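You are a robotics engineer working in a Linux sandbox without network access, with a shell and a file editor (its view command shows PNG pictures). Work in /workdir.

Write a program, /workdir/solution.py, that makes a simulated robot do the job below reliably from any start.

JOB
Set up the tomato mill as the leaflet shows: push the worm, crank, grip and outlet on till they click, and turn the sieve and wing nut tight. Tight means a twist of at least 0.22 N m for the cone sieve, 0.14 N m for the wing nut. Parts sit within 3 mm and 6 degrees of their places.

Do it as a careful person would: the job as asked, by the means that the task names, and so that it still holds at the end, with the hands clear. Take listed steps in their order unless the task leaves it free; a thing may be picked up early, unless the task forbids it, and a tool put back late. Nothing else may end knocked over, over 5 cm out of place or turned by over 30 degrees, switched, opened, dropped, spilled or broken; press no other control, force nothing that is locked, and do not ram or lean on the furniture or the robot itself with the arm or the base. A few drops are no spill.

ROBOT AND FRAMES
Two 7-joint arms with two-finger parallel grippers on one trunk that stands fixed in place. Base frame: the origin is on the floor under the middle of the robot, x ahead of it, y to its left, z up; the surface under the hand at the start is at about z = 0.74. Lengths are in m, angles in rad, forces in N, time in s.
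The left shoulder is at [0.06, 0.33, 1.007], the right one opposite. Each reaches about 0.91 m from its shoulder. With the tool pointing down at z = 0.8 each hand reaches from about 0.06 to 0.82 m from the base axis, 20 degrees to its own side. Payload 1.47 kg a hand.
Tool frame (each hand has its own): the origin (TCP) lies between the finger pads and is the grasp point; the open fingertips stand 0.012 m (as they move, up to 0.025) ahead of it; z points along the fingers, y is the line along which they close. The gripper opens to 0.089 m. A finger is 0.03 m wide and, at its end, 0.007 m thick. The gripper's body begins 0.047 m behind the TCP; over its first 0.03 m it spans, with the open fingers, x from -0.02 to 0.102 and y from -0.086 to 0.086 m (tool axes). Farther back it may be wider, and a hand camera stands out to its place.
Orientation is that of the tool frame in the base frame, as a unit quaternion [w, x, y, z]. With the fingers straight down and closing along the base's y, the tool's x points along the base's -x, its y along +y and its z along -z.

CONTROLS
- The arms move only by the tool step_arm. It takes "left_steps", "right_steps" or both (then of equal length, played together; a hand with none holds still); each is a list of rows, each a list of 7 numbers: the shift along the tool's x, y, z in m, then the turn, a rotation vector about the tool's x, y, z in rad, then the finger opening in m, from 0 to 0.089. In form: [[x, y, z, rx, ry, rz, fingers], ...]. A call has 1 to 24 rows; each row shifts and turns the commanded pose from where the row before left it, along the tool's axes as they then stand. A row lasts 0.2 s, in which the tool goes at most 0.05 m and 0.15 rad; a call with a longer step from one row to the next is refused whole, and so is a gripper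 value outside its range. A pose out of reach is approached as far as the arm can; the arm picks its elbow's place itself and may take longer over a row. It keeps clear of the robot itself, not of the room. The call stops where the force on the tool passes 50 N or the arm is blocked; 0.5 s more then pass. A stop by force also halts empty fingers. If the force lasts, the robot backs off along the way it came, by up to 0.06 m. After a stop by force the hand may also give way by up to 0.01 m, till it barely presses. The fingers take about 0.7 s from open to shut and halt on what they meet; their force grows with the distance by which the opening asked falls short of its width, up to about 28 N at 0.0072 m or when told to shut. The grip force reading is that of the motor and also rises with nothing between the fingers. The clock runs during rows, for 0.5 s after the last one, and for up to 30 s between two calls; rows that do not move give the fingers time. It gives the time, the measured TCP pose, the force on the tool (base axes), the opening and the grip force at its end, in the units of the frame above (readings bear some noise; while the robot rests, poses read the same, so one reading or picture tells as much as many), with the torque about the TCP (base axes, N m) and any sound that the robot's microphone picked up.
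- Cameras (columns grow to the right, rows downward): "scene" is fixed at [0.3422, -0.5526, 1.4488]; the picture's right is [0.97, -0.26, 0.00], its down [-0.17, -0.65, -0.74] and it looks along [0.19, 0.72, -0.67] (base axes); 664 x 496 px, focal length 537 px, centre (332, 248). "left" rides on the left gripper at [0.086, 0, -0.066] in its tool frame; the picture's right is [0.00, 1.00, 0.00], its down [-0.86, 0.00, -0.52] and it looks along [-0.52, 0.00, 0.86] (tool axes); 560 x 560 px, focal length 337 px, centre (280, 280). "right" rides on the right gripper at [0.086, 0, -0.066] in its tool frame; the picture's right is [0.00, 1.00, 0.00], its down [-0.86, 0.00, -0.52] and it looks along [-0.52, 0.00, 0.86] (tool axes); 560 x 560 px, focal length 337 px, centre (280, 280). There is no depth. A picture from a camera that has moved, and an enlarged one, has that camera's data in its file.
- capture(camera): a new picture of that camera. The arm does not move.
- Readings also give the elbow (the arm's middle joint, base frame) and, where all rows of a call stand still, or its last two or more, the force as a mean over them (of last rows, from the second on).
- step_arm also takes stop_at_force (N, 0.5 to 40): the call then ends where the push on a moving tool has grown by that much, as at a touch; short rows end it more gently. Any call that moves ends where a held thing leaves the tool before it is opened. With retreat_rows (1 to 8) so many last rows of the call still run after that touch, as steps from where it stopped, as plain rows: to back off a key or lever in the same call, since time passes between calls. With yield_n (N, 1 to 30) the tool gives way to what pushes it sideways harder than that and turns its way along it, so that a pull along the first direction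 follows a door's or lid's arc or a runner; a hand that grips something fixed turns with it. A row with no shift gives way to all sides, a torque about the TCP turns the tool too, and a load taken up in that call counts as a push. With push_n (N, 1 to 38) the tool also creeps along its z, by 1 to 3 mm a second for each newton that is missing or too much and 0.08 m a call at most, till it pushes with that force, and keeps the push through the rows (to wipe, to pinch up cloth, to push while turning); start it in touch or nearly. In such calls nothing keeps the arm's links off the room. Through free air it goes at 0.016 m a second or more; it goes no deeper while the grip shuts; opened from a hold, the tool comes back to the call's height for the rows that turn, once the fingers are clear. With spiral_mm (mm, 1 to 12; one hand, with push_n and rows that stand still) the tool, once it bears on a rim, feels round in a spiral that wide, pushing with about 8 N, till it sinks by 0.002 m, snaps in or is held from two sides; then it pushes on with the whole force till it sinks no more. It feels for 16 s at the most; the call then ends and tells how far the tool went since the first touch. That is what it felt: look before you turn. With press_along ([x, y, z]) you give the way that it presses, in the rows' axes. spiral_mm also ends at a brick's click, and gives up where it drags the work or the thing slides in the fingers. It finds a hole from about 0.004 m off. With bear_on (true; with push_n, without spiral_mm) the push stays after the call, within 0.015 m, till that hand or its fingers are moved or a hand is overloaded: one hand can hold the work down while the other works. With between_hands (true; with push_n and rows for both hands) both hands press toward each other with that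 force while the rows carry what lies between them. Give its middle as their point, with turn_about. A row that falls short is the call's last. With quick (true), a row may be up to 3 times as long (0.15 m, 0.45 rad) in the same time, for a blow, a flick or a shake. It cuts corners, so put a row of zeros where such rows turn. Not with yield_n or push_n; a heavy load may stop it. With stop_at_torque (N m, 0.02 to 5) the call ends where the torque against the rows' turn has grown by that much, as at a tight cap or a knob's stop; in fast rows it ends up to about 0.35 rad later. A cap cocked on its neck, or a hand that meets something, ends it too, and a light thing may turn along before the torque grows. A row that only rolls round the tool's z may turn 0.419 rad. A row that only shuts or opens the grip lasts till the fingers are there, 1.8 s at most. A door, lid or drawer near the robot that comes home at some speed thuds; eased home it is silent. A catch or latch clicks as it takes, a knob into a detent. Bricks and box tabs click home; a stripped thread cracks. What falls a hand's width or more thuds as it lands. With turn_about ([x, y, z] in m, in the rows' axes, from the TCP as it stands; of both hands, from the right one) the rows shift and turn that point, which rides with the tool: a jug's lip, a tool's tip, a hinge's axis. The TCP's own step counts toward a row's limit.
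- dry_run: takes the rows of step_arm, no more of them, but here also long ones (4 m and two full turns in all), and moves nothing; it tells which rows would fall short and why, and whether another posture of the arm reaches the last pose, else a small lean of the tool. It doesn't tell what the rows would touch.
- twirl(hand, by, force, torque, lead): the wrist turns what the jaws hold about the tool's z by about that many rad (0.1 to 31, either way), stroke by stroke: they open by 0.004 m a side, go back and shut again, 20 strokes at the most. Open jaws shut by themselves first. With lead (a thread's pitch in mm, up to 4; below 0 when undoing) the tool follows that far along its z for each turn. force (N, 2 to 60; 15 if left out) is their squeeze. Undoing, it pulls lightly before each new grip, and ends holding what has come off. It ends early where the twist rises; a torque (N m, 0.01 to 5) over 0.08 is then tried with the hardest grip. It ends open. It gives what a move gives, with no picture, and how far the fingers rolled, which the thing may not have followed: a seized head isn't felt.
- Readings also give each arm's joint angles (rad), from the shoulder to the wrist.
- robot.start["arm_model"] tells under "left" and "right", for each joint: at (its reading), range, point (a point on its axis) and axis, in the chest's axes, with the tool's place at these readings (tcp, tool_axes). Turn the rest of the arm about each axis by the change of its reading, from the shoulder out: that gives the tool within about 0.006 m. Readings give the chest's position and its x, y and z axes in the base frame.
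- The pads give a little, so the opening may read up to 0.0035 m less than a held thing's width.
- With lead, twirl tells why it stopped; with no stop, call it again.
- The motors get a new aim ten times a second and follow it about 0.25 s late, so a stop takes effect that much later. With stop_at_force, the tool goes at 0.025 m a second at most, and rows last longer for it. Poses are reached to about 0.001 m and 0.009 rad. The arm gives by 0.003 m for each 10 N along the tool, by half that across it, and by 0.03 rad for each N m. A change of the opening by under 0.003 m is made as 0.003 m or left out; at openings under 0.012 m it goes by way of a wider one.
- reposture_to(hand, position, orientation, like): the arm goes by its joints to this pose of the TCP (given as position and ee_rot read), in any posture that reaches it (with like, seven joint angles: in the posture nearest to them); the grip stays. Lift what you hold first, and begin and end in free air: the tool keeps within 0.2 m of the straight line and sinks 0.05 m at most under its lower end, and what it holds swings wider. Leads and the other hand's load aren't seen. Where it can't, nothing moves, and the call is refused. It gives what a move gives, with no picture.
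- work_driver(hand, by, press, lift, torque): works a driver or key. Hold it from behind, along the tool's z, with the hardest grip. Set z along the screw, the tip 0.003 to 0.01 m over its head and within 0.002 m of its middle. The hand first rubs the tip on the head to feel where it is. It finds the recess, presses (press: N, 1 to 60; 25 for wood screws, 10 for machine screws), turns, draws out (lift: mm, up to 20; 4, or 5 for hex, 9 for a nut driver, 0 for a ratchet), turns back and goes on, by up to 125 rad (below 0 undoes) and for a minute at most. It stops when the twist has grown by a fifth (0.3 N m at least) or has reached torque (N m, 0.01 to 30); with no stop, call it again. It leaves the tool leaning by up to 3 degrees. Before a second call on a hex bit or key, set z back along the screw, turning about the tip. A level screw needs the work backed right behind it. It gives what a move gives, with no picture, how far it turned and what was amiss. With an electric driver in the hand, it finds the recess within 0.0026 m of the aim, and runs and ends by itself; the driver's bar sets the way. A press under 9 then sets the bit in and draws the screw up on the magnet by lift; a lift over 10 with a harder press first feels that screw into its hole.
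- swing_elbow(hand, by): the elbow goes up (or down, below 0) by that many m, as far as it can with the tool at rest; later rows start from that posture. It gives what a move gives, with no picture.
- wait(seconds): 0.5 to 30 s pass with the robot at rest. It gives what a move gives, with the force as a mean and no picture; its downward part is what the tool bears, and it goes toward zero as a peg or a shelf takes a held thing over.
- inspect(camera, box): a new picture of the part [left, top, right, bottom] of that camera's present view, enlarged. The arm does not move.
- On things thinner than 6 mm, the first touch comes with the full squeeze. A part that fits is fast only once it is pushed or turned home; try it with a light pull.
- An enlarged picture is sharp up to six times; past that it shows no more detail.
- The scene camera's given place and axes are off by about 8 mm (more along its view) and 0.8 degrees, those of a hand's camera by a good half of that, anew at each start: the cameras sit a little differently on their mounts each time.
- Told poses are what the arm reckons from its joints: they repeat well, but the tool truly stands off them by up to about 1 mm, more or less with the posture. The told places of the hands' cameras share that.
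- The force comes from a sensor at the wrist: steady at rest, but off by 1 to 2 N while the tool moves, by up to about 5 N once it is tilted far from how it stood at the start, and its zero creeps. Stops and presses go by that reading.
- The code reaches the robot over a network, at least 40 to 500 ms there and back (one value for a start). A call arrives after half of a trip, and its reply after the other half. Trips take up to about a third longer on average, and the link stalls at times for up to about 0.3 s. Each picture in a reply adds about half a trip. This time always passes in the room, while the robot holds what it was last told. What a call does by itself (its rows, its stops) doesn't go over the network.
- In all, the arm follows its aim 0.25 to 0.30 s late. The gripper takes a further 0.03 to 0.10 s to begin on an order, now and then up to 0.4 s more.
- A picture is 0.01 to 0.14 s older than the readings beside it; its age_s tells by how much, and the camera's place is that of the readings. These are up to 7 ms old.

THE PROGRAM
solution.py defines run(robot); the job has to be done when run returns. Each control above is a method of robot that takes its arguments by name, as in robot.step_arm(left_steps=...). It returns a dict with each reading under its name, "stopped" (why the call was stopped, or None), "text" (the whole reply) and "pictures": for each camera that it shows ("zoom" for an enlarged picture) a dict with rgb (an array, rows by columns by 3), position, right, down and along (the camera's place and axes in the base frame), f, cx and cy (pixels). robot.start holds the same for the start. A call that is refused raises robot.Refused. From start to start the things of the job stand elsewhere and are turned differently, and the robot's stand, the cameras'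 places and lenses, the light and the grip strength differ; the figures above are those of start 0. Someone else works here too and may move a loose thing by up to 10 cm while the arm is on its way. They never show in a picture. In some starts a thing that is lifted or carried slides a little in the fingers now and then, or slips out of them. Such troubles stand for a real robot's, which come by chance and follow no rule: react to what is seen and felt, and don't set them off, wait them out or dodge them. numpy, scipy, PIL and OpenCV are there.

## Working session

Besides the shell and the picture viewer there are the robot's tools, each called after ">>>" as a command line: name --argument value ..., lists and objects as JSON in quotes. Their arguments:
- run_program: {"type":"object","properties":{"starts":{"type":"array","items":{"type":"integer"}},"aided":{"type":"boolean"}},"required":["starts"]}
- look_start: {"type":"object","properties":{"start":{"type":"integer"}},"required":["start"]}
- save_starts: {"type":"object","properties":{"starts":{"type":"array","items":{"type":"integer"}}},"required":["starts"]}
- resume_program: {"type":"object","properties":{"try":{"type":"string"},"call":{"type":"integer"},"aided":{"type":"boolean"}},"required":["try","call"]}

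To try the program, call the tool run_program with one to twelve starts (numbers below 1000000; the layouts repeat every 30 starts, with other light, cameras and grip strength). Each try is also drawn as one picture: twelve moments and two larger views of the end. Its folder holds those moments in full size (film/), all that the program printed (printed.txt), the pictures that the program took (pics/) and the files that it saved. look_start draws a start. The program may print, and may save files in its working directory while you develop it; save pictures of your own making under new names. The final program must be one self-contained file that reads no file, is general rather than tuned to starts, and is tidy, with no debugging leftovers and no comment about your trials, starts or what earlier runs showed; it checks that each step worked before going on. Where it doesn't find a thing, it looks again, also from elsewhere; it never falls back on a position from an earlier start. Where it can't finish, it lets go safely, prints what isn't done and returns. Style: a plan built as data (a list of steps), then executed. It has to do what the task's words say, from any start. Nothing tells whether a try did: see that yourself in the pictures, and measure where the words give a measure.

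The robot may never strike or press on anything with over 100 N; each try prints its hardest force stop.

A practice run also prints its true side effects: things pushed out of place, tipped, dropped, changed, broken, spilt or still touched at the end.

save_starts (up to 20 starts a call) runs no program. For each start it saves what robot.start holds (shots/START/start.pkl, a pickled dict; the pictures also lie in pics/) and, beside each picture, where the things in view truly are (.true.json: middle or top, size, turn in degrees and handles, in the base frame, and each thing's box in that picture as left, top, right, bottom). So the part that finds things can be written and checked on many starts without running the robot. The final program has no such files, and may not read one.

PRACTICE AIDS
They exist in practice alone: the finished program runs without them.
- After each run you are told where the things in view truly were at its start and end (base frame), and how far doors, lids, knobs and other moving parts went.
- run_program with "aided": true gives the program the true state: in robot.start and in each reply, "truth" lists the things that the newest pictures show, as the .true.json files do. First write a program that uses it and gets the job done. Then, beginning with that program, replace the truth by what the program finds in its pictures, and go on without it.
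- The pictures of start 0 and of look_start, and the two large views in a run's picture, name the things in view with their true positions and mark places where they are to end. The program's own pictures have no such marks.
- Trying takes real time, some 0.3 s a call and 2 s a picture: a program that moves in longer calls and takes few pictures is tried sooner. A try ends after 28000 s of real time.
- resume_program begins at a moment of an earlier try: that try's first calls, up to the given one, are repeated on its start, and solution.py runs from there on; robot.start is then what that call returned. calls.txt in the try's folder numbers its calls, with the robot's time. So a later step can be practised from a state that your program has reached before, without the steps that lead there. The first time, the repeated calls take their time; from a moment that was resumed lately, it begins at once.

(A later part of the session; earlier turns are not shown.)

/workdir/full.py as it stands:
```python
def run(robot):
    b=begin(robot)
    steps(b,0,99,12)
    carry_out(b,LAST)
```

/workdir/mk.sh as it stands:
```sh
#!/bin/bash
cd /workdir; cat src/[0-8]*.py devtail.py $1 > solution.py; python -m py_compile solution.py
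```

View /tmp/m.png

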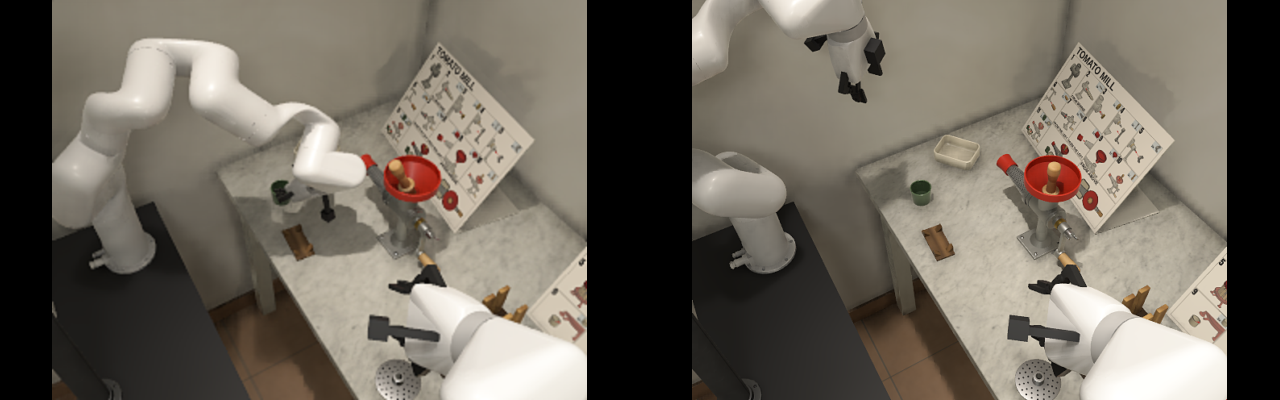

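```bash
cd /workdir && ./mk.sh "x0.py full.py" && cp -r src src_074 && df -h /workdir | tail -1
```

```text
/dev/vda        252G   12G   70G  15% /
```

>>> run_program --starts '[65,66,67,68,69,70,71,86,87,88]'

```text
start 65: the program ran to its end; ended at 1210 s after 599 calls; force stops 0; side effects: none; picture: runs/074_start65/film.png
truly, at the start (base frame, m): brass bush middle [0.587, -0.171, 0.745], turned 88.0 degrees; red hopper middle [0.32, 0.389, 0.778], turned -95.0 degrees; beech pusher middle [0.404, 0.044, 0.796], turned 82.0 degrees; sauce dish middle [0.472, 0.408, 0.758], turned -137.0 degrees; skin cup middle [0.502, 0.141, 0.763], turned -156.0 degrees; white worm middle [0.257, 0.149, 0.766], turned 97.0 degrees; cone sieve middle [0.442, 0.239, 0.794], turned 71.0 degrees; skin outlet middle [0.397, 0.152, 0.759], turned -92.0 degrees; mill crank middle [0.278, -0.054, 0.752], turned -4.0 degrees; wing nut middle [0.372, -0.044, 0.753], turned -88.0 degrees; crank grip middle [0.558, -0.048, 0.768], turned 70.0 degrees; oak stave middle [0.395, -0.249, 0.801], turned -180.0 degrees; oak stave middle [0.435, -0.249, 0.801], turned -180.0 degrees; oak stave middle [0.395, -0.301, 0.801], turned -180.0 degrees; oak stave middle [0.475, -0.249, 0.801], turned -180.0 degrees; oak stave middle [0.435, -0.301, 0.801], turned -180.0 degrees
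truly, at the end (base frame, m): brass bush middle [0.5, -0.032, 0.87], turned 0.0 degrees; red hopper middle [0.5, 0.019, 0.945], turned 116.0 degrees; beech pusher middle [0.5, 0.019, 0.958], turned 68.0 degrees; sauce dish middle [0.5, 0.123, 0.758], turned 91.0 degrees; skin cup middle [0.5, 0.207, 0.763], turned 173.0 degrees; cone sieve middle [0.5, 0.121, 0.87], turned 0.0 degrees; skin outlet middle [0.5, 0.184, 0.87], turned 0.0 degrees; mill crank middle [0.5, -0.062, 0.825], turned 179.0 degrees; wing nut middle [0.5, -0.07, 0.87], turned -180.0 degrees; crank grip middle [0.5, -0.086, 0.78], turned 180.0 degrees; oak stave middle [0.395, -0.301, 0.801], turned -180.0 degrees; oak stave middle [0.395, -0.249, 0.801], turned -180.0 degrees; oak stave middle [0.435, -0.301, 0.801], turned -180.0 degrees; oak stave middle [0.435, -0.249, 0.801], turned -180.0 degrees; oak stave middle [0.475, -0.301, 0.801], turned -180.0 degrees; oak stave middle [0.475, -0.249, 0.801], turned -180.0 degrees

start 66: the program ran to its end; ended at 1627 s after 819 calls; force stops 0; side effects: none; picture: runs/074_start66/film.png
truly, at the start (base frame, m): brass bush middle [0.477, 0.034, 0.745], turned 161.0 degrees; red hopper middle [0.469, 0.563, 0.778], turned 122.0 degrees; beech pusher middle [0.801, 0.198, 0.796], turned 42.0 degrees; sauce dish middle [0.755, 0.472, 0.758], turned -89.0 degrees; skin cup middle [0.607, 0.45, 0.763], turned 110.0 degrees; white worm middle [0.498, 0.344, 0.766], turned 72.0 degrees; cone sieve middle [0.622, 0.36, 0.794], turned -86.0 degrees; skin outlet middle [0.666, 0.271, 0.759], turned -22.0 degrees; mill crank middle [0.5, 0.134, 0.752], turned 5.0 degrees; wing nut middle [0.609, 0.123, 0.753], turned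 -91.0 degrees; crank grip middle [0.596, 0.201, 0.768], turned -72.0 degrees; oak stave middle [0.595, -0.099, 0.801], turned -180.0 degrees; oak stave middle [0.635, -0.099, 0.801], turned -180.0 degrees; oak stave middle [0.595, -0.151, 0.801], turned -180.0 degrees; strainer disc middle [0.49, -0.115, 0.752], turned 90.0 degrees; oak stave middle [0.635, -0.151, 0.801], turned -180.0 degrees
truly, at the end (base frame, m): brass bush middle [0.7, 0.118, 0.87], turned -180.0 degrees; red hopper middle [0.7, 0.17, 0.945], turned 4.0 degrees; beech pusher middle [0.701, 0.17, 0.958], turned -136.0 degrees; sauce dish middle [0.7, 0.27, 0.758], turned -90.0 degrees; skin cup middle [0.699, 0.356, 0.763], turned 17.0 degrees; cone sieve middle [0.7, 0.271, 0.87], turned -180.0 degrees; skin outlet middle [0.7, 0.334, 0.87], turned -180.0 degrees; mill crank middle [0.7, 0.088, 0.825], turned 1.0 degrees; wing nut middle [0.7, 0.08, 0.87], turned -180.0 degrees; crank grip middle [0.701, 0.064, 0.78], turned 180.0 degrees; oak spacer middle [0.475, -0.22, 0.755], turned 90.0 degrees; oak stave middle [0.595, -0.151, 0.801], turned -180.0 degrees; worm rest middle [0.495, 0.334, 0.751], turned -108.0 degrees; oak stave middle [0.595, -0.099, 0.801], turned -180.0 degrees; strainer disc middle [0.49, -0.115, 0.752], turned 90.0 degrees; oak spacer middle [0.468, -0.3, 0.755], turned 90.0 degrees

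start 67: the program ran to its end; ended at 1184 s after 591 calls; force stops 0; side effects: none; picture: runs/074_start67/film.png
truly, at the start (base frame, m): brass bush middle [0.446, -0.124, 0.745], turned -7.0 degrees; red hopper middle [0.506, 0.422, 0.778], turned -13.0 degrees; beech pusher middle [0.591, -0.01, 0.796], turned -75.0 degrees; sauce dish middle [0.679, 0.248, 0.758], turned -96.0 degrees; skin cup middle [0.703, 0.136, 0.763], turned 84.0 degrees; white worm middle [0.419, 0.148, 0.766], turned 89.0 degrees; cone sieve middle [0.542, 0.295, 0.794], turned 162.0 degrees; skin outlet middle [0.764, 0.054, 0.759], turned 105.0 degrees; mill crank middle [0.434, -0.057, 0.752], turned 4.0 degrees; wing nut middle [0.575, 0.164, 0.753], turned -23.0 degrees; crank grip middle [0.53, -0.097, 0.768], turned 110.0 degrees; worm rest middle [0.419, 0.137, 0.751], turned -91.0 degrees; oak stave middle [0.545, -0.249, 0.801], turned -180.0 degrees; oak stave middle [0.585, -0.249, 0.801], turned -180.0 degrees; oak stave middle [0.545, -0.301, 0.801], turned -180.0 degrees; strainer disc middle [0.44, -0.265, 0.752], turned 90.0 degrees
truly, at the end (base frame, m): brass bush middle [0.65, -0.032, 0.87], turned 0.0 degrees; red hopper middle [0.651, 0.019, 0.945], turned -116.0 degrees; beech pusher middle [0.651, 0.02, 0.958], turned -90.0 degrees; sauce dish middle [0.65, 0.122, 0.758], turned -90.0 degrees; skin cup middle [0.65, 0.207, 0.763], turned 147.0 degrees; cone sieve middle [0.65, 0.121, 0.87], turned 0.0 degrees; skin outlet middle [0.65, 0.184, 0.87], turned -180.0 degrees; mill crank middle [0.65, -0.062, 0.825], turned 1.0 degrees; wing nut middle [0.65, -0.07, 0.87], turned 0.0 degrees; crank grip middle [0.651, -0.086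, 0.78], turned -180.0 degrees; oak stave middle [0.545, -0.301, 0.801], turned -180.0 degrees; oak stave middle [0.545, -0.249, 0.801], turned -180.0 degrees; oak spacer middle [0.425, -0.37, 0.755], turned 90.0 degrees; oak stave middle [0.585, -0.249, 0.801], turned -180.0 degrees; strainer disc middle [0.44, -0.265, 0.752], turned 90.0 degrees; worm rest middle [0.419, 0.138, 0.751], turned -91.0 degrees

start 68: the program ran to its end; ended at 1419 s after 697 calls; force stops 0; side effects: none; picture: runs/074_start68/film.png
truly, at the start (base frame, m): brass bush middle [0.545, 0.126, 0.745], turned 122.0 degrees; red hopper middle [0.481, 0.574, 0.778], turned 148.0 degrees; beech pusher middle [0.709, 0.318, 0.796], turned -84.0 degrees; sauce dish middle [0.76, 0.572, 0.758], turned -93.0 degrees; skin cup middle [0.758, 0.446, 0.763], turned 172.0 degrees; white worm middle [0.466, 0.294, 0.766], turned 100.0 degrees; cone sieve middle [0.594, 0.381, 0.794], turned 19.0 degrees; skin outlet middle [0.765, 0.255, 0.759], turned 167.0 degrees; mill crank middle [0.584, 0.042, 0.752], turned -20.0 degrees; wing nut middle [0.569, 0.212, 0.753], turned -104.0 degrees; crank grip middle [0.634, 0.148, 0.768], turned -146.0 degrees; oak stave middle [0.595, -0.099, 0.801], turned -180.0 degrees; oak stave middle [0.595, -0.151, 0.801], turned -180.0 degrees; worm rest middle [0.468, 0.283, 0.751], turned -80.0 degrees; oak stave middle [0.635, -0.099, 0.801], turned -180.0 degrees; oak stave middle [0.635, -0.151, 0.801], turned -180.0 degrees
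truly, at the end (base frame, m): brass bush middle [0.7, 0.118, 0.87], turned 0.0 degrees; red hopper middle [0.7, 0.17, 0.945], turned 33.0 degrees; beech pusher middle [0.7, 0.169, 0.958], turned -54.0 degrees; sauce dish middle [0.701, 0.271, 0.758], turned -90.0 degrees; skin cup middle [0.7, 0.357, 0.763], turned 142.0 degrees; cone sieve middle [0.7, 0.27, 0.87], turned 180.0 degrees; skin outlet middle [0.7, 0.334, 0.87], turned 0.0 degrees; mill crank middle [0.7, 0.088, 0.825], turned 179.0 degrees; wing nut middle [0.7, 0.08, 0.87], turned -180.0 degrees; crank grip middle [0.7, 0.064, 0.78], turned 180.0 degrees; oak stave middle [0.595, -0.099, 0.801], turned -180.0 degrees; oak stave middle [0.595, -0.151, 0.801], turned -180.0 degrees; oak spacer middle [0.475, -0.22, 0.755], turned 90.0 degrees; strainer disc middle [0.49, -0.115, 0.752], turned 90.0 degrees; worm rest middle [0.468, 0.283, 0.751], turned -80.0 degrees; oak stave middle [0.635, -0.099, 0.801], turned -180.0 degrees

start 69: the program ran to its end; ended at 1244 s after 602 calls; force stops 0; side effects: none; picture: runs/074_start69/film.png
truly, at the start (base frame, m): brass bush middle [0.393, -0.045, 0.745], turned 61.0 degrees; red hopper middle [0.447, 0.393, 0.778], turned 103.0 degrees; beech pusher middle [0.579, 0.097, 0.796], turned -146.0 degrees; sauce dish middle [0.694, 0.375, 0.758], turned -66.0 degrees; skin cup middle [0.406, 0.168, 0.763], turned 85.0 degrees; white worm middle [0.311, 0.196, 0.766], turned 99.0 degrees; cone sieve middle [0.573, 0.249, 0.794], turned 30.0 degrees; skin outlet middle [0.462, -0.002, 0.759], turned 179.0 degrees; mill crank middle [0.362, -0.134, 0.752], turned 30.0 degrees; wing nut middle [0.251, -0.099, 0.753], turned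 60.0 degrees; crank grip middle [0.565, -0.099, 0.768], turned 36.0 degrees; oak stave middle [0.445, -0.249, 0.801], turned -180.0 degrees; oak stave middle [0.485, -0.249, 0.801], turned -180.0 degrees; oak stave middle [0.525, -0.249, 0.801], turned -180.0 degrees; oak stave middle [0.445, -0.301, 0.801], turned -180.0 degrees; oak stave middle [0.485, -0.301, 0.801], turned -180.0 degrees
truly, at the end (base frame, m): brass bush middle [0.55, -0.032, 0.87], turned 180.0 degrees; red hopper middle [0.551, 0.019, 0.945], turned 28.0 degrees; beech pusher middle [0.551, 0.018, 0.958], turned 155.0 degrees; sauce dish middle [0.55, 0.121, 0.758], turned -90.0 degrees; skin cup middle [0.55, 0.207, 0.763], turned -34.0 degrees; cone sieve middle [0.55, 0.12, 0.87], turned 0.0 degrees; skin outlet middle [0.55, 0.184, 0.87], turned 0.0 degrees; mill crank middle [0.55, -0.062, 0.825], turned 178.0 degrees; wing nut middle [0.55, -0.07, 0.87], turned -180.0 degrees; crank grip middle [0.55, -0.086, 0.78], turned 180.0 degrees; oak stave middle [0.445, -0.301, 0.801], turned -180.0 degrees; oak stave middle [0.445, -0.249, 0.801], turned -180.0 degrees; oak stave middle [0.485, -0.301, 0.801], turned -180.0 degrees; oak stave middle [0.485, -0.249, 0.801], turned -180.0 degrees; oak stave middle [0.525, -0.301, 0.801], turned -180.0 degrees; oak stave middle [0.525, -0.249, 0.801], turned -180.0 degrees

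start 70: the program ran to its end; ended at 1399 s after 617 calls; force stops 0; side effects: none; picture: runs/074_start70/film.png
truly, at the start (base frame, m): brass bush middle [0.688, 0.044, 0.745], turned -73.0 degrees; red hopper middle [0.371, 0.472, 0.778], turned -109.0 degrees; beech pusher middle [0.611, 0.189, 0.796], turned -91.0 degrees; sauce dish middle [0.535, 0.462, 0.758], turned -2.0 degrees; skin cup middle [0.692, 0.438, 0.763], turned -89.0 degrees; white worm middle [0.388, 0.231, 0.766], turned 72.0 degrees; cone sieve middle [0.571, 0.303, 0.794], turned -154.0 degrees; skin outlet middle [0.422, 0.033, 0.759], turned -168.0 degrees; mill crank middle [0.396, -0.05, 0.752], turned 20.0 degrees; wing nut middle [0.6, -0.118, 0.753], turned 25.0 degrees; crank grip middle [0.527, 0.019, 0.768], turned -133.0 degrees; worm rest middle [0.385, 0.221, 0.751], turned -108.0 degrees; oak stave middle [0.495, -0.199, 0.801], turned -180.0 degrees; oak stave middle [0.535, -0.199, 0.801], turned -180.0 degrees; oak stave middle [0.495, -0.251, 0.801], turned -180.0 degrees; oak stave middle [0.535, -0.251, 0.801], turned -180.0 degrees
truly, at the end (base frame, m): brass bush middle [0.6, 0.018, 0.87], turned -180.0 degrees; red hopper middle [0.601, 0.069, 0.945], turned 146.0 degrees; beech pusher middle [0.601, 0.069, 0.958], turned 164.0 degrees; sauce dish middle [0.599, 0.172, 0.758], turned -90.0 degrees; skin cup middle [0.601, 0.257, 0.763], turned -178.0 degrees; cone sieve middle [0.6, 0.171, 0.87], turned 0.0 degrees; skin outlet middle [0.6, 0.234, 0.87], turned -180.0 degrees; mill crank middle [0.6, -0.012, 0.825], turned 1.0 degrees; wing nut middle [0.6, -0.02, 0.87], turned 0.0 degrees; crank grip middle [0.601, -0.036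, 0.78], turned -180.0 degrees; oak stave middle [0.495, -0.251, 0.801], turned -180.0 degrees; oak stave middle [0.495, -0.199, 0.801], turned -180.0 degrees; oak stave middle [0.535, -0.251, 0.801], turned -180.0 degrees; oak stave middle [0.535, -0.199, 0.801], turned -180.0 degrees; worm rest middle [0.384, 0.221, 0.751], turned -108.0 degrees; oak spacer middle [0.375, -0.32, 0.755], turned 90.0 degrees

start 71: the program ran to its end; ended at 1192 s after 566 calls; force stops 0; side effects: none; picture: runs/074_start71/film.png
truly, at the start (base frame, m): brass bush middle [0.602, -0.047, 0.745], turned -175.0 degrees; red hopper middle [0.407, 0.549, 0.778], turned 76.0 degrees; beech pusher middle [0.431, 0.373, 0.796], turned -150.0 degrees; sauce dish middle [0.57, 0.574, 0.758], turned 84.0 degrees; skin cup middle [0.577, 0.44, 0.763], turned 84.0 degrees; white worm middle [0.342, 0.329, 0.766], turned 87.0 degrees; cone sieve middle [0.55, 0.285, 0.794], turned -45.0 degrees; skin outlet middle [0.455, 0.228, 0.759], turned -179.0 degrees; mill crank middle [0.415, 0.144, 0.752], turned 1.0 degrees; wing nut middle [0.533, 0.01, 0.753], turned -113.0 degrees; crank grip middle [0.637, 0.059, 0.768], turned -121.0 degrees; worm rest middle [0.342, 0.319, 0.751], turned -93.0 degrees; oak stave middle [0.495, -0.099, 0.801], turned -180.0 degrees; oak stave middle [0.535, -0.099, 0.801], turned -180.0 degrees; oak stave middle [0.495, -0.151, 0.801], turned -180.0 degrees; oak stave middle [0.575, -0.099, 0.801], turned -180.0 degrees
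truly, at the end (base frame, m): brass bush middle [0.6, 0.118, 0.87], turned 180.0 degrees; red hopper middle [0.6, 0.169, 0.945], turned 16.0 degrees; beech pusher middle [0.601, 0.168, 0.958], turned 90.0 degrees; sauce dish middle [0.6, 0.271, 0.758], turned 89.0 degrees; skin cup middle [0.6, 0.357, 0.763], turned 9.0 degrees; cone sieve middle [0.6, 0.271, 0.87], turned -180.0 degrees; skin outlet middle [0.6, 0.334, 0.87], turned -180.0 degrees; mill crank middle [0.601, 0.088, 0.825], turned 0.0 degrees; wing nut middle [0.6, 0.08, 0.87], turned 0.0 degrees; crank grip middle [0.602, 0.064, 0.78], turned 0.0 degrees; oak stave middle [0.495, -0.151, 0.801], turned -180.0 degrees; oak stave middle [0.495, -0.099, 0.801], turned -180.0 degrees; oak stave middle [0.535, -0.151, 0.801], turned -180.0 degrees; worm rest middle [0.342, 0.319, 0.751], turned -93.0 degrees; oak stave middle [0.535, -0.099, 0.801], turned -180.0 degrees; oak spacer middle [0.375, -0.22, 0.755], turned 90.0 degrees

start 86: the program ran to its end; ended at 1343 s after 628 calls; force stops 0; side effects: none; picture: runs/074_start86/film.png
truly, at the start (base frame, m): brass bush middle [0.324, -0.117, 0.745], turned 118.0 degrees; red hopper middle [0.295, 0.422, 0.778], turned -21.0 degrees; beech pusher middle [0.324, 0.155, 0.796], turned 167.0 degrees; sauce dish middle [0.579, 0.362, 0.758], turned 156.0 degrees; skin cup middle [0.59, 0.157, 0.763], turned -75.0 degrees; white worm middle [0.257, 0.196, 0.766], turned 89.0 degrees; cone sieve middle [0.405, 0.223, 0.794], turned 59.0 degrees; skin outlet middle [0.44, 0.124, 0.759], turned -41.0 degrees; mill crank middle [0.298, -0.052, 0.752], turned 1.0 degrees; wing nut middle [0.511, 0.185, 0.753], turned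 34.0 degrees; crank grip middle [0.23, 0.023, 0.768], turned 52.0 degrees; oak stave middle [0.395, -0.249, 0.801], turned -180.0 degrees; oak stave middle [0.435, -0.249, 0.801], turned -180.0 degrees; oak stave middle [0.475, -0.249, 0.801], turned -180.0 degrees; oak stave middle [0.515, -0.249, 0.801], turned -180.0 degrees; oak stave middle [0.395, -0.301, 0.801], turned -180.0 degrees
truly, at the end (base frame, m): brass bush middle [0.5, -0.032, 0.87], turned -180.0 degrees; red hopper middle [0.5, 0.019, 0.945], turned -138.0 degrees; beech pusher middle [0.5, 0.018, 0.958], turned 110.0 degrees; sauce dish middle [0.5, 0.122, 0.758], turned 90.0 degrees; skin cup middle [0.501, 0.206, 0.763], turned -15.0 degrees; cone sieve middle [0.5, 0.12, 0.87], turned -180.0 degrees; skin outlet middle [0.5, 0.184, 0.87], turned 0.0 degrees; mill crank middle [0.5, -0.062, 0.825], turned 0.0 degrees; wing nut middle [0.5, -0.07, 0.87], turned -180.0 degrees; crank grip middle [0.501, -0.086, 0.78], turned -180.0 degrees; oak stave middle [0.395, -0.301, 0.801], turned -180.0 degrees; oak stave middle [0.395, -0.249, 0.801], turned -180.0 degrees; oak stave middle [0.435, -0.301, 0.801], turned -180.0 degrees; oak stave middle [0.435, -0.249, 0.801], turned -180.0 degrees; oak spacer middle [0.275, -0.37, 0.755], turned 90.0 degrees; oak stave middle [0.475, -0.301, 0.801], turned -180.0 degrees

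start 87: the program ran to its end; ended at 1272 s after 601 calls; force stops 0; side effects: none; picture: runs/074_start87/film.png
truly, at the start (base frame, m): brass bush middle [0.672, -0.09, 0.745], turned 93.0 degrees; red hopper middle [0.438, 0.411, 0.778], turned 84.0 degrees; beech pusher middle [0.525, 0.042, 0.796], turned 39.0 degrees; sauce dish middle [0.621, 0.39, 0.758], turned 36.0 degrees; skin cup middle [0.733, 0.196, 0.763], turned 2.0 degrees; white worm middle [0.431, 0.159, 0.766], turned 85.0 degrees; cone sieve middle [0.526, 0.242, 0.794], turned 147.0 degrees; skin outlet middle [0.647, 0.148, 0.759], turned -5.0 degrees; mill crank middle [0.431, -0.059, 0.752], turned -4.0 degrees; wing nut middle [0.565, -0.17, 0.753], turned -19.0 degrees; crank grip middle [0.622, -0.169, 0.768], turned -77.0 degrees; oak stave middle [0.545, -0.249, 0.801], turned -180.0 degrees; oak stave middle [0.585, -0.249, 0.801], turned -180.0 degrees; strainer disc middle [0.44, -0.265, 0.752], turned 90.0 degrees; oak stave middle [0.545, -0.301, 0.801], turned -180.0 degrees; oak stave middle [0.585, -0.301, 0.801], turned -180.0 degrees
truly, at the end (base frame, m): brass bush middle [0.65, -0.032, 0.87], turned 0.0 degrees; red hopper middle [0.65, 0.019, 0.945], turned -18.0 degrees; beech pusher middle [0.649, 0.02, 0.958], turned -6.0 degrees; sauce dish middle [0.65, 0.121, 0.758], turned 90.0 degrees; skin cup middle [0.651, 0.206, 0.763], turned -148.0 degrees; cone sieve middle [0.65, 0.121, 0.87], turned 0.0 degrees; skin outlet middle [0.65, 0.184, 0.87], turned 0.0 degrees; mill crank middle [0.65, -0.062, 0.825], turned 176.0 degrees; wing nut middle [0.65, -0.07, 0.87], turned 0.0 degrees; crank grip middle [0.65, -0.086, 0.78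], turned 0.0 degrees; oak stave middle [0.545, -0.249, 0.801], turned -180.0 degrees; oak spacer middle [0.425, -0.37, 0.755], turned 90.0 degrees; oak stave middle [0.585, -0.301, 0.801], turned -180.0 degrees; oak stave middle [0.585, -0.249, 0.801], turned -180.0 degrees; strainer disc middle [0.44, -0.265, 0.752], turned 90.0 degrees; oak stave middle [0.625, -0.301, 0.801], turned -180.0 degrees

start 88: the program ran to its end; ended at 1371 s after 611 calls; force stops 0; side effects: none; picture: runs/074_start88/film.png
truly, at the start (base frame, m): brass bush middle [0.626, 0.06, 0.745], turned -119.0 degrees; red hopper middle [0.408, 0.634, 0.778], turned 155.0 degrees; beech pusher middle [0.668, 0.372, 0.796], turned -103.0 degrees; sauce dish middle [0.625, 0.633, 0.758], turned -81.0 degrees; skin cup middle [0.668, 0.464, 0.763], turned -26.0 degrees; white worm middle [0.374, 0.416, 0.766], turned 83.0 degrees; cone sieve middle [0.543, 0.389, 0.794], turned -172.0 degrees; skin outlet middle [0.501, 0.303, 0.759], turned -163.0 degrees; mill crank middle [0.456, 0.209, 0.752], turned -6.0 degrees; wing nut middle [0.678, 0.22, 0.753], turned -29.0 degrees; crank grip middle [0.415, 0.134, 0.768], turned -147.0 degrees; oak stave middle [0.495, 0.001, 0.801], turned -180.0 degrees; worm rest middle [0.372, 0.406, 0.751], turned -97.0 degrees; oak stave middle [0.495, -0.051, 0.801], turned -180.0 degrees; oak stave middle [0.535, 0.001, 0.801], turned -180.0 degrees; oak stave middle [0.535, -0.051, 0.801], turned -180.0 degrees
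truly, at the end (base frame, m): brass bush middle [0.6, 0.218, 0.87], turned -180.0 degrees; red hopper middle [0.6, 0.269, 0.945], turned 35.0 degrees; beech pusher middle [0.599, 0.268, 0.958], turned -43.0 degrees; sauce dish middle [0.6, 0.372, 0.758], turned -90.0 degrees; skin cup middle [0.599, 0.458, 0.763], turned -12.0 degrees; cone sieve middle [0.6, 0.371, 0.87], turned -180.0 degrees; skin outlet middle [0.6, 0.434, 0.87], turned 0.0 degrees; mill crank middle [0.601, 0.188, 0.825], turned 0.0 degrees; wing nut middle [0.6, 0.18, 0.87], turned 0.0 degrees; crank grip middle [0.601, 0.164, 0.78], turned -180.0 degrees; oak stave middle [0.495, -0.051, 0.801], turned -180.0 degrees; oak stave middle [0.495, 0.001, 0.801], turned -180.0 degrees; oak stave middle [0.535, -0.051, 0.801], turned -180.0 degrees; oak stave middle [0.535, 0.001, 0.801], turned -180.0 degrees; worm rest middle [0.372, 0.406, 0.751], turned -97.0 degrees; oak spacer middle [0.375, -0.12, 0.755], turned 90.0 degrees
```

```bash
cd /workdir; ./ov2 074; grep -h "passed its limit\|leant\|NEAR\|thud\|crack" runs/074*/log.txt | cut -c1-260 | head -30
```

```text
## 074_start65 [595]  cup done real 1480s cpu 242s rss 360 refused 0 leant 0 near 1 limit 0
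## 074_start66 [817]  cup done real 1807s cpu 278s rss 337 refused 0 leant 0 near 0 limit 0
1 turn the sieve tight: the sieve did not come down on the counter
1 turn the sieve tight: the left arm stopped on its way: stopped (left hand): the held thing left the tool; the commanded pose is no
1 turn the sieve tight: the fingers did not close on the cup
1 turn the sieve tight: a part has been moved
1 set the cup under the outlet: the left arm stopped on its way: stopped (left hand): the held thing left the tool; the commanded po
## 074_start67 [587]  cup done real 1544s cpu 256s rss 329 refused 1 leant 0 near 0 limit 0
## 074_start68 [687]  cup done real 1606s cpu 223s rss 337 refused 7 leant 0 near 0 limit 0
1 slide the bush on the shaft: the right arm stopped on its way: stopped (right hand): the held thing left the tool; the commanded p
1 push the grip on till it clicks: the left arm stopped on its way: stopped (left hand): the held thing left the tool; the commanded
## 074_start69 [598]  cup done real 1530s cpu 217s rss 359 refused 0 leant 0 near 1 limit 0
## 074_start70 [613]  cup done real 1629s cpu 228s rss 348 refused 2 leant 0 near 0 limit 0
## 074_start71 [562]  cup done real 1454s cpu 224s rss 360 refused 2 leant 0 near 0 limit 0
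## 074_start86 [626]  cup done real 1641s cpu 249s rss 360 refused 0 leant 0 near 0 limit 0
1 see that the cup is still in its place: the fingers did not close on the cup
1 see that the cup is still in its place: the cup is not where it was put
## 074_start87 [597]  cup done real 1512s cpu 231s rss 335 refused 1 leant 0 near 0 limit 0
## 074_start88 [607]  cup done real 1701s cpu 277s rss 380 refused 0 leant 0 near 0 limit 0
    426 t=926.3 reposture_to l  p=[ 51.73 207.51 -19.44] F=[-0.2  0.2 -0.2] M=[ 0.03 -0.07  0.02] g=54.8/27.8 NEAR 5 dq 0.04 like=[-0.02  0.83 -0.09  1.33  0.65  1.8  -2.52] q=[-0.05  0.83 -0.06  1.34  0.63  1.78 -2.5 ]  
    150 t=323.2 reposture_to r  p=[ -19.86 -164.88   28.25] F=[ 0.7  0.1 -1.3] M=[0.06 0.02 0.04] g=0.0/21.8 dq 0.25 like=[-0.32  0.84  0.86  1.6   0.42  0.52 -1.81] q=[-0.24  0.8   0.79  1.61  0.38  0.51 -1.56] STOP heard: thud | stopped (right hand): the hel
    541 t=1143.2 step_arm l {'stop_at_force': 8} p=[-42.68 260.21   3.24] F=[-0.5  0.6 -0.9] M=[-0.06 -0.14  0.  ] g=54.4/28.0 NEAR 7 de 4  left joints allow a turn about the tool's z of: [4.014, -2.094]
```

```bash
cd /workdir && grep SNAPSHOT runs/074_start86/log.txt | tail -6; n=$(grep 'SNAPSHOT dish done' runs/074_start86/log.txt | sed 's/\[ *\([0-9]*\)\].*/\1/'); ./sh 074_start86 $((n-22)) 640 170; grep SNAPSHOT runs/074_start66/log.txt
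```

```text
[489] SNAPSHOT pusher done real 1421s cpu 219s rss 360
[516] SNAPSHOT cup done real 1468s cpu 223s rss 360
[569] SNAPSHOT dish done real 1570s cpu 241s rss 360
[587] SNAPSHOT setback real 1593s cpu 243s rss 360
[595] SNAPSHOT setback real 1601s cpu 244s rss 360
[626] SNAPSHOT cup done real 1641s cpu 249s rss 360
 547 rp r p=[-173.53 -153.3 26.87] F=[ 0.7 0.9 -0.8] g=20.0/0.0 dq 0.01 
 548 rp r p=[-230. -51.45 -50.76] F=[ 0.4 1.6 -0.2] g=20.0/0.1 dq 0.02 
 549 wait r {'seconds': 0.5} p=[-229.7 -51.85 -50.36] F=[ 0.7 1.9 -0.2] g=20.0/0.1 
[550] close_look right dish 0.82 [ 309.44 -104.17 758.11] moved [1.75 0.23]
[551] < glance (right) False cpu 0.1
[551] < glance (left) False cpu 0.0
 552 s r {'stop_at_force': 5} p=[-230.76 -95.56 -92.58] F=[0.6 1.6 0.2] g=20.0/0.1 de 7 
 553 s r p=[-230.56 -95.66 -92.58] F=[0.5 2.1 0.1] g=4.0/26.4 de 1 
 554 s r {'stop_at_force': 8} p=[-230.95 -95.82 -52.98] F=[ 0.7 1.8 -1.7] g=4.0/25.9 de 27 
[555] load dish 0.83 change in tool [ 0.38 0.82 -1.19 0.36 0.03 -0.02] middle [-190.35 -122.23 -71.79]
[555] > line_up (right .)
 556 rp r p=[-185.23 21.5 -29.86] F=[-0.8 0.1 0.4] g=4.0/26.0 dq 0.03 
 557 rp r p=[-110.95 53.68 -48.97] F=[-0.9 0.2 0.5] g=4.0/25.6 dq 0.03 
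 558 rp r p=[-26.8 61.05 -81.75] F=[-0.9 0.1 0.6] g=4.0/25.5 dq 0.01 
 559 wait r {'seconds': 0.5} p=[-27. 60.85 -82.15] F=[-1. 0.1 0.5] g=4.0/26.2 
[560] load dish 0.81 change in tool [ 0.34 0.06 -0.47 0.05 -0.46 -0.09] middle [ -0.48 101.98 -100.27]
 561 s r {'stop_at_force': 20} p=[-25.27 61.74 -87.8 ] F=[-0.9 0.4 0.5] g=4.0/26.0 de 4 
[561] < line_up (right .) . cpu 0.7
[561] > slide (right . . . False True)
 562 s r {'stop_at_force': 4} p=[-25.27 62.14 -93.3 ] F=[-1.8 -0.6 3.3] g=4.0/25.9 de 5 
 563 s r {'push_n': 3.00, 'yield_n': 6} p=[-25.27 62.04 -92.9 ] F=[-1.2 0.1 1.3] g=4.0/26.7 de 1 
[563] < slide (right . . . False True) True cpu 0.0
[563] > true_up (dish)
 564 s r p=[-25.27 62.04 -92.9 ] F=[-1.1 0.1 2. ] g=16.0/0.1 de 0 
 565 s r {'stop_at_force': 15} p=[-67.2 61.8 -49.83] F=[-0.9 0.3 1.9] g=16.0/0.0 de 50 
 566 rp r p=[-78.52 107. -15.7 ] F=[-1.2 -0.1 1.9] g=16.0/0.0 dq 0.03 
 567 wait r {'seconds': 0.5} p=[-78.62 107.3 -15.3 ] F=[-1. -0.2 2. ] g=16.0/0.0 
[568] on mill dish 0.78 200 [-0.49 0.08 -0.06] tilt 0.0 roll 0.3 middle [ 0.09 102.21 -112.06]
[568] > check (dish)
[569] on mill dish 0.79 200 [-0.51 0.07 -0.05] tilt 0.0 roll 0.3 middle [ 0.1 102.19 -112.05]
[569] SNAPSHOT dish done real 1570s cpu 241s rss 360
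[569] ===== see that the cup is still in its place
[569] > put_on (cup)
[569] > true_up (cup)
[570] on mill cup 0.77 225 [-0.41 -1.37 0.16] tilt 0.0 roll 45.0 middle [ -0.1 186.33 -106.84]
[570] > lead_on (cup)
[571] on mill cup 0.78 225 [-0.4 -1.37 0.16] tilt 0.0 roll 45.0 middle [ -0.09 186.33 -106.84]
 572 rp r p=[-79.33 107.39 203.98] F=[-0.9 0.1 1.9] g=16.0/0.0 dq 0.05 
 573 rp r p=[ -60.53 -268.04 178.33] F=[-0.4 -0.3 0.3] g=16.0/0.0 dq 0.01 
 574 rp r p=[-203.54 -327.1 208.14] F=[-0.3 -2.1 2.6] g=16.0/0.0 dq 0.01 
 575 wait r {'seconds': 0.5} p=[-203.64 -327. 208.04] F=[-0.3 -2.2 2.4] g=16.0/0.1 
 576 rp l p=[-155.39 87.8 281.59] F=[-0.5 1. 0.1] g=16.0/0.1 dq 0.01 
 577 rp l p=[141.55 184.68 242. ] F=[-0.3 0.9 -0.2] g=16.0/0.1 dq 0.06 
 578 rp l p=[ 62.55 219.73 54.24] F=[ 0. 0.3 -0.2] g=16.0/0.1 dq 0.20 
 579 rp l p=[ 14.94 225.1 -4.33] F=[-0.2 0.6 -0.2] g=16.0/0.0 dq 0.30 
[579] astray 27 swing
 580 rp l p=[ -6.53 226.5 -25.86] F=[0. 0.6 0.1] g=16.0/0.1 dq 0.35 
[580] astray 31 swing
 581 s l {'stop_at_force': 8} p=[-24.1 229.29 -42.49] F=[-0.2 0.7 -0.3] g=16.0/0.2 de 4 
[581] astray 35 swing
 582 wait l {'seconds': 0.5} p=[-24.1 229.19 -42.39] F=[-0.2 0.8 -0.2] g=16.0/0.1 
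 583 s l p=[-24.1 229.09 -42.39] F=[-0.1 0.8 -0.2] g=72.0/0.2 de 0 
 584 s l {'stop_at_force': 5} p=[ -3.58 191.92 -85.82] F=[-0.7 0.9 0. ] g=72.0/0.0 de 66 
 585 s l p=[ -3.48 192.02 -85.42] F=[-0.5 0.8 0.1] g=0.0/22.2 de 1 
 586 s l p=[ -3.48 192.02 -85.42] F=[-0.4 0.8 0.1] g=72.0/0.0 de 0 
 587 s l {'stop_at_force': 20} p=[-24.6 229.19 -42.89] F=[-0.3 0.6 0.2] g=72.0/0.1 de 65 
see that the cup is still in its place: the fingers did not close on the cup
[587] SNAPSHOT setback real 1593s cpu 243s rss 360
[587] > true_up (cup)
 588 rp l p=[-34.62 220.21 -38.3 ] F=[-0.1 1. -0.1] g=72.0/0.1 dq 0.09 
 589 rp l p=[-54.35 213.35 -21.72] F=[ 0. 0.8 -0.1] g=72.0/0.1 dq 0.02 
 590 rp l p=[-48.58 219.67 5.19] F=[-0.3 1.2 -0.3] g=72.0/0.2 dq 0.01 
 591 wait l {'seconds': 0.5} p=[-48.78 219.97 5.18] F=[-0.3 1. -0.1] g=72.0/0.0 
 593 rp l p=[-25.53 240.46 5.59] F=[ 0.1 1.1 -0.2] g=72.0/0.0 dq 0.02 
 594 wait l {'seconds': 0.5} p=[-25.73 240.46 5.49] F=[ 0.1 1. -0.2] g=72.0/0.0 
[595] on mill cup 0.11 219 [0. 0. 0.] tilt 0.0 roll -0.0 middle [ 0.31 187.7 -107. ]
see that the cup is still in its place: the cup is not where it was put
[595] SNAPSHOT setback real 1601s cpu 244s rss 360
[595] > search (cup .)
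 596 rp l p=[ 32.81 114.47 191.89] F=[-0.2 0.8 -0.2] g=72.0/0.2 dq 0.02 
 597 wait l {'seconds': 0.5} p=[ 32.61 114.57 191.39] F=[-0.2 1. -0.3] g=72.0/0.1 
[599] close_look left cup 0.8 [572.59 209.16 763.13] moved [0.24 0. ]
[599] > put_on (cup)
[599] < handling (cup . . ()) (Way(1.64 left w56 tilt45 at [ 73. 191. -130.] z [ 0.18 -0.68 -0.71]) Way(0.78 left w56 tilt45 at [ 0. 188. -130.] z [ 0.35 -0.61 -0.71])) c
[599] > pick (cup Way(1.64 left w56 tilt45 at [ 73. 191. -130.] z [ 0.18 -0.68 -0.71]))
 600 rp l p=[ 4.24 189.99 256.57] F=[ 0.1 1.4 -0.2] g=72.0/0.1 dq 0.01 
 601 rp l p=[ 42.29 196.95 142.48] F=[-0.1 0.7 -0.3] g=72.0/0.0 dq 0.03 
 602 rp l p=[ 60.41 238.14 12.46] F=[-0.2 0.9 -0.4] g=72.0/0.1 dq 0.01 
 603 rp l p=[ 60.83 237.61 -42.14] F=[-0.2 1. -0.3] g=72.0/0.2 dq 0.00 
 604 wait l {'seconds': 0.5} p=[ 60.73 237.71 -41.74] F=[-0.1 1. -0.3] g=72.0/0.1 
[605] close_look left cup 0.81 [571.44 208.58 763.34] moved [1.31 0. ]
[606] < glance (left) False cpu 0.1
[606] < glance (right) False cpu 0.0
 607 s l {'stop_at_force': 5} p=[ 69.35 196.89 -85.24] F=[-0.3 0.9 0.1] g=72.0/0.1 de 37 
 608 s l p=[ 69.35 196.49 -84.94] F=[-0.1 0.9 0. ] g=55.2/27.7 de 0 
 609 s l {'stop_at_force': 8} p=[ 69.65 196.76 -45.64] F=[-0.2 0.6 -1. ] g=55.2/27.8 de 29 
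[610] load cup 0.77 change in tool [-0.69 0.02 -0.93 -0.14 -0.08 -0.29] middle [ 71.13 190.54 -65.91]
[610] > line_up (left .)
 611 rp l p=[ 35.08 213.14 -39.1 ] F=[-0.2 0.7 -0.7] g=55.2/27.6 dq 0.04 
 612 rp l p=[ -8.22 197.97 -62.11] F=[-0.1 0.7 -0.8] g=55.2/28.4 dq 0.02 
 613 rp l p=[ -3.92 192.88 -73.41] F=[-0.1 1. -0.9] g=55.2/27.7 dq 0.05 
 614 wait l {'seconds': 0.5} p=[ -3.92 192.68 -73.51] F=[-0.1 1. -0.9] g=55.2/28.1 
[615] load cup 0.77 change in tool [-0.12 -0.12 0.1 -0.42 0.05 -0.32] middle [ 0.27 186.92 -94.05]
 616 s l {'stop_at_force': 20} p=[ -2.93 193.81 -80.66] F=[ 0. 0.9 -0.6] g=55.2/28.0 de 9 
[616] < line_up (left .) . cpu 1.4
[616] > slide (left . . . False True)
 617 s l {'stop_at_force': 4} p=[ -2.43 193.81 -84.66] F=[-0.2 0.9 0.4] g=55.2/28.3 de 5 STOP | stopped in row 4 (left hand): the force on the tool changed by as much as 
 618 s l {'push_n': 1.59, 'yield_n': 6} p=[ -2.43 193.81 -84.66] F=[-0.1 1. 0.4] g=55.2/28.2 de 0 
[618] < slide (left . . . False True) True cpu 0.0
[618] > true_up (cup)
 619 s l p=[ -2.53 193.81 -84.76] F=[0. 0.9 0.1] g=66.8/0.2 de 0 
 620 s l {'stop_at_force': 15} p=[-23.54 230.99 -42.63] F=[-0.2 0.9 0. ] g=66.8/0.0 de 79 
 621 rp l p=[-36.24 220.89 -42.04] F=[-0.5 0.9 -0.3] g=66.8/0.1 dq 0.14 
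 622 rp l p=[-57.64 210.48 -23.96] F=[-0.2 1. -0.2] g=66.8/0.0 dq 0.02 
 623 rp l p=[-48.75 220.06 5.65] F=[-0.4 0.9 -0.2] g=66.8/0.1 dq 0.00 
 624 wait l {'seconds': 0.5} p=[-48.65 219.96 5.75] F=[-0.3 0.9 -0.1] g=66.8/0.0 
[625] on mill cup 0.69 218 [ 0.39 -0.19 0.25] tilt 0.0 roll 15.4 middle [ 0.7 187.51 -106.75]
[625] > check (cup)
[626] on mill cup 0.68 218 [ 0.38 -0.16 0.24] tilt 0.0 roll 15.4 middle [ 0.68 187.54 -106.76]
[626] SNAPSHOT cup done real 1641s cpu 249s rss 360
 627 rp l p=[-200.52 281.9 273.57] F=[0.1 0.8 0. ] g=66.8/0.0 dq 0.03 
 628 wait l {'seconds': 0.5} p=[-200.32 281.9 273.37] F=[ 0. 1. -0.1] g=66.8/0.0 
[ 40] SNAPSHOT survey done real 272s cpu 52s rss 337
[ 85] SNAPSHOT worm done real 415s cpu 71s rss 337
[113] SNAPSHOT bush done real 463s cpu 77s rss 337
[182] SNAPSHOT crank done real 591s cpu 96s rss 337
[281] SNAPSHOT wing nut done real 785s cpu 106s rss 337
[342] SNAPSHOT grip done real 963s cpu 152s rss 337
[400] SNAPSHOT setback real 1107s cpu 168s rss 337
[414] SNAPSHOT setback real 1132s cpu 174s rss 337
[452] SNAPSHOT setback real 1225s cpu 202s rss 337
[466] SNAPSHOT setback real 1247s cpu 209s rss 337
[520] SNAPSHOT sieve done real 1354s cpu 217s rss 337
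[553] SNAPSHOT outlet done real 1414s cpu 225s rss 337
[598] SNAPSHOT hopper done real 1529s cpu 250s rss 337
[623] SNAPSHOT pusher done real 1573s cpu 256s rss 337
[635] SNAPSHOT setback real 1589s cpu 259s rss 337
[731] SNAPSHOT cup done real 1709s cpu 268s rss 337
[761] SNAPSHOT dish done real 1745s cpu 271s rss 337
[817] SNAPSHOT cup done real 1807s cpu 278s rss 337
```

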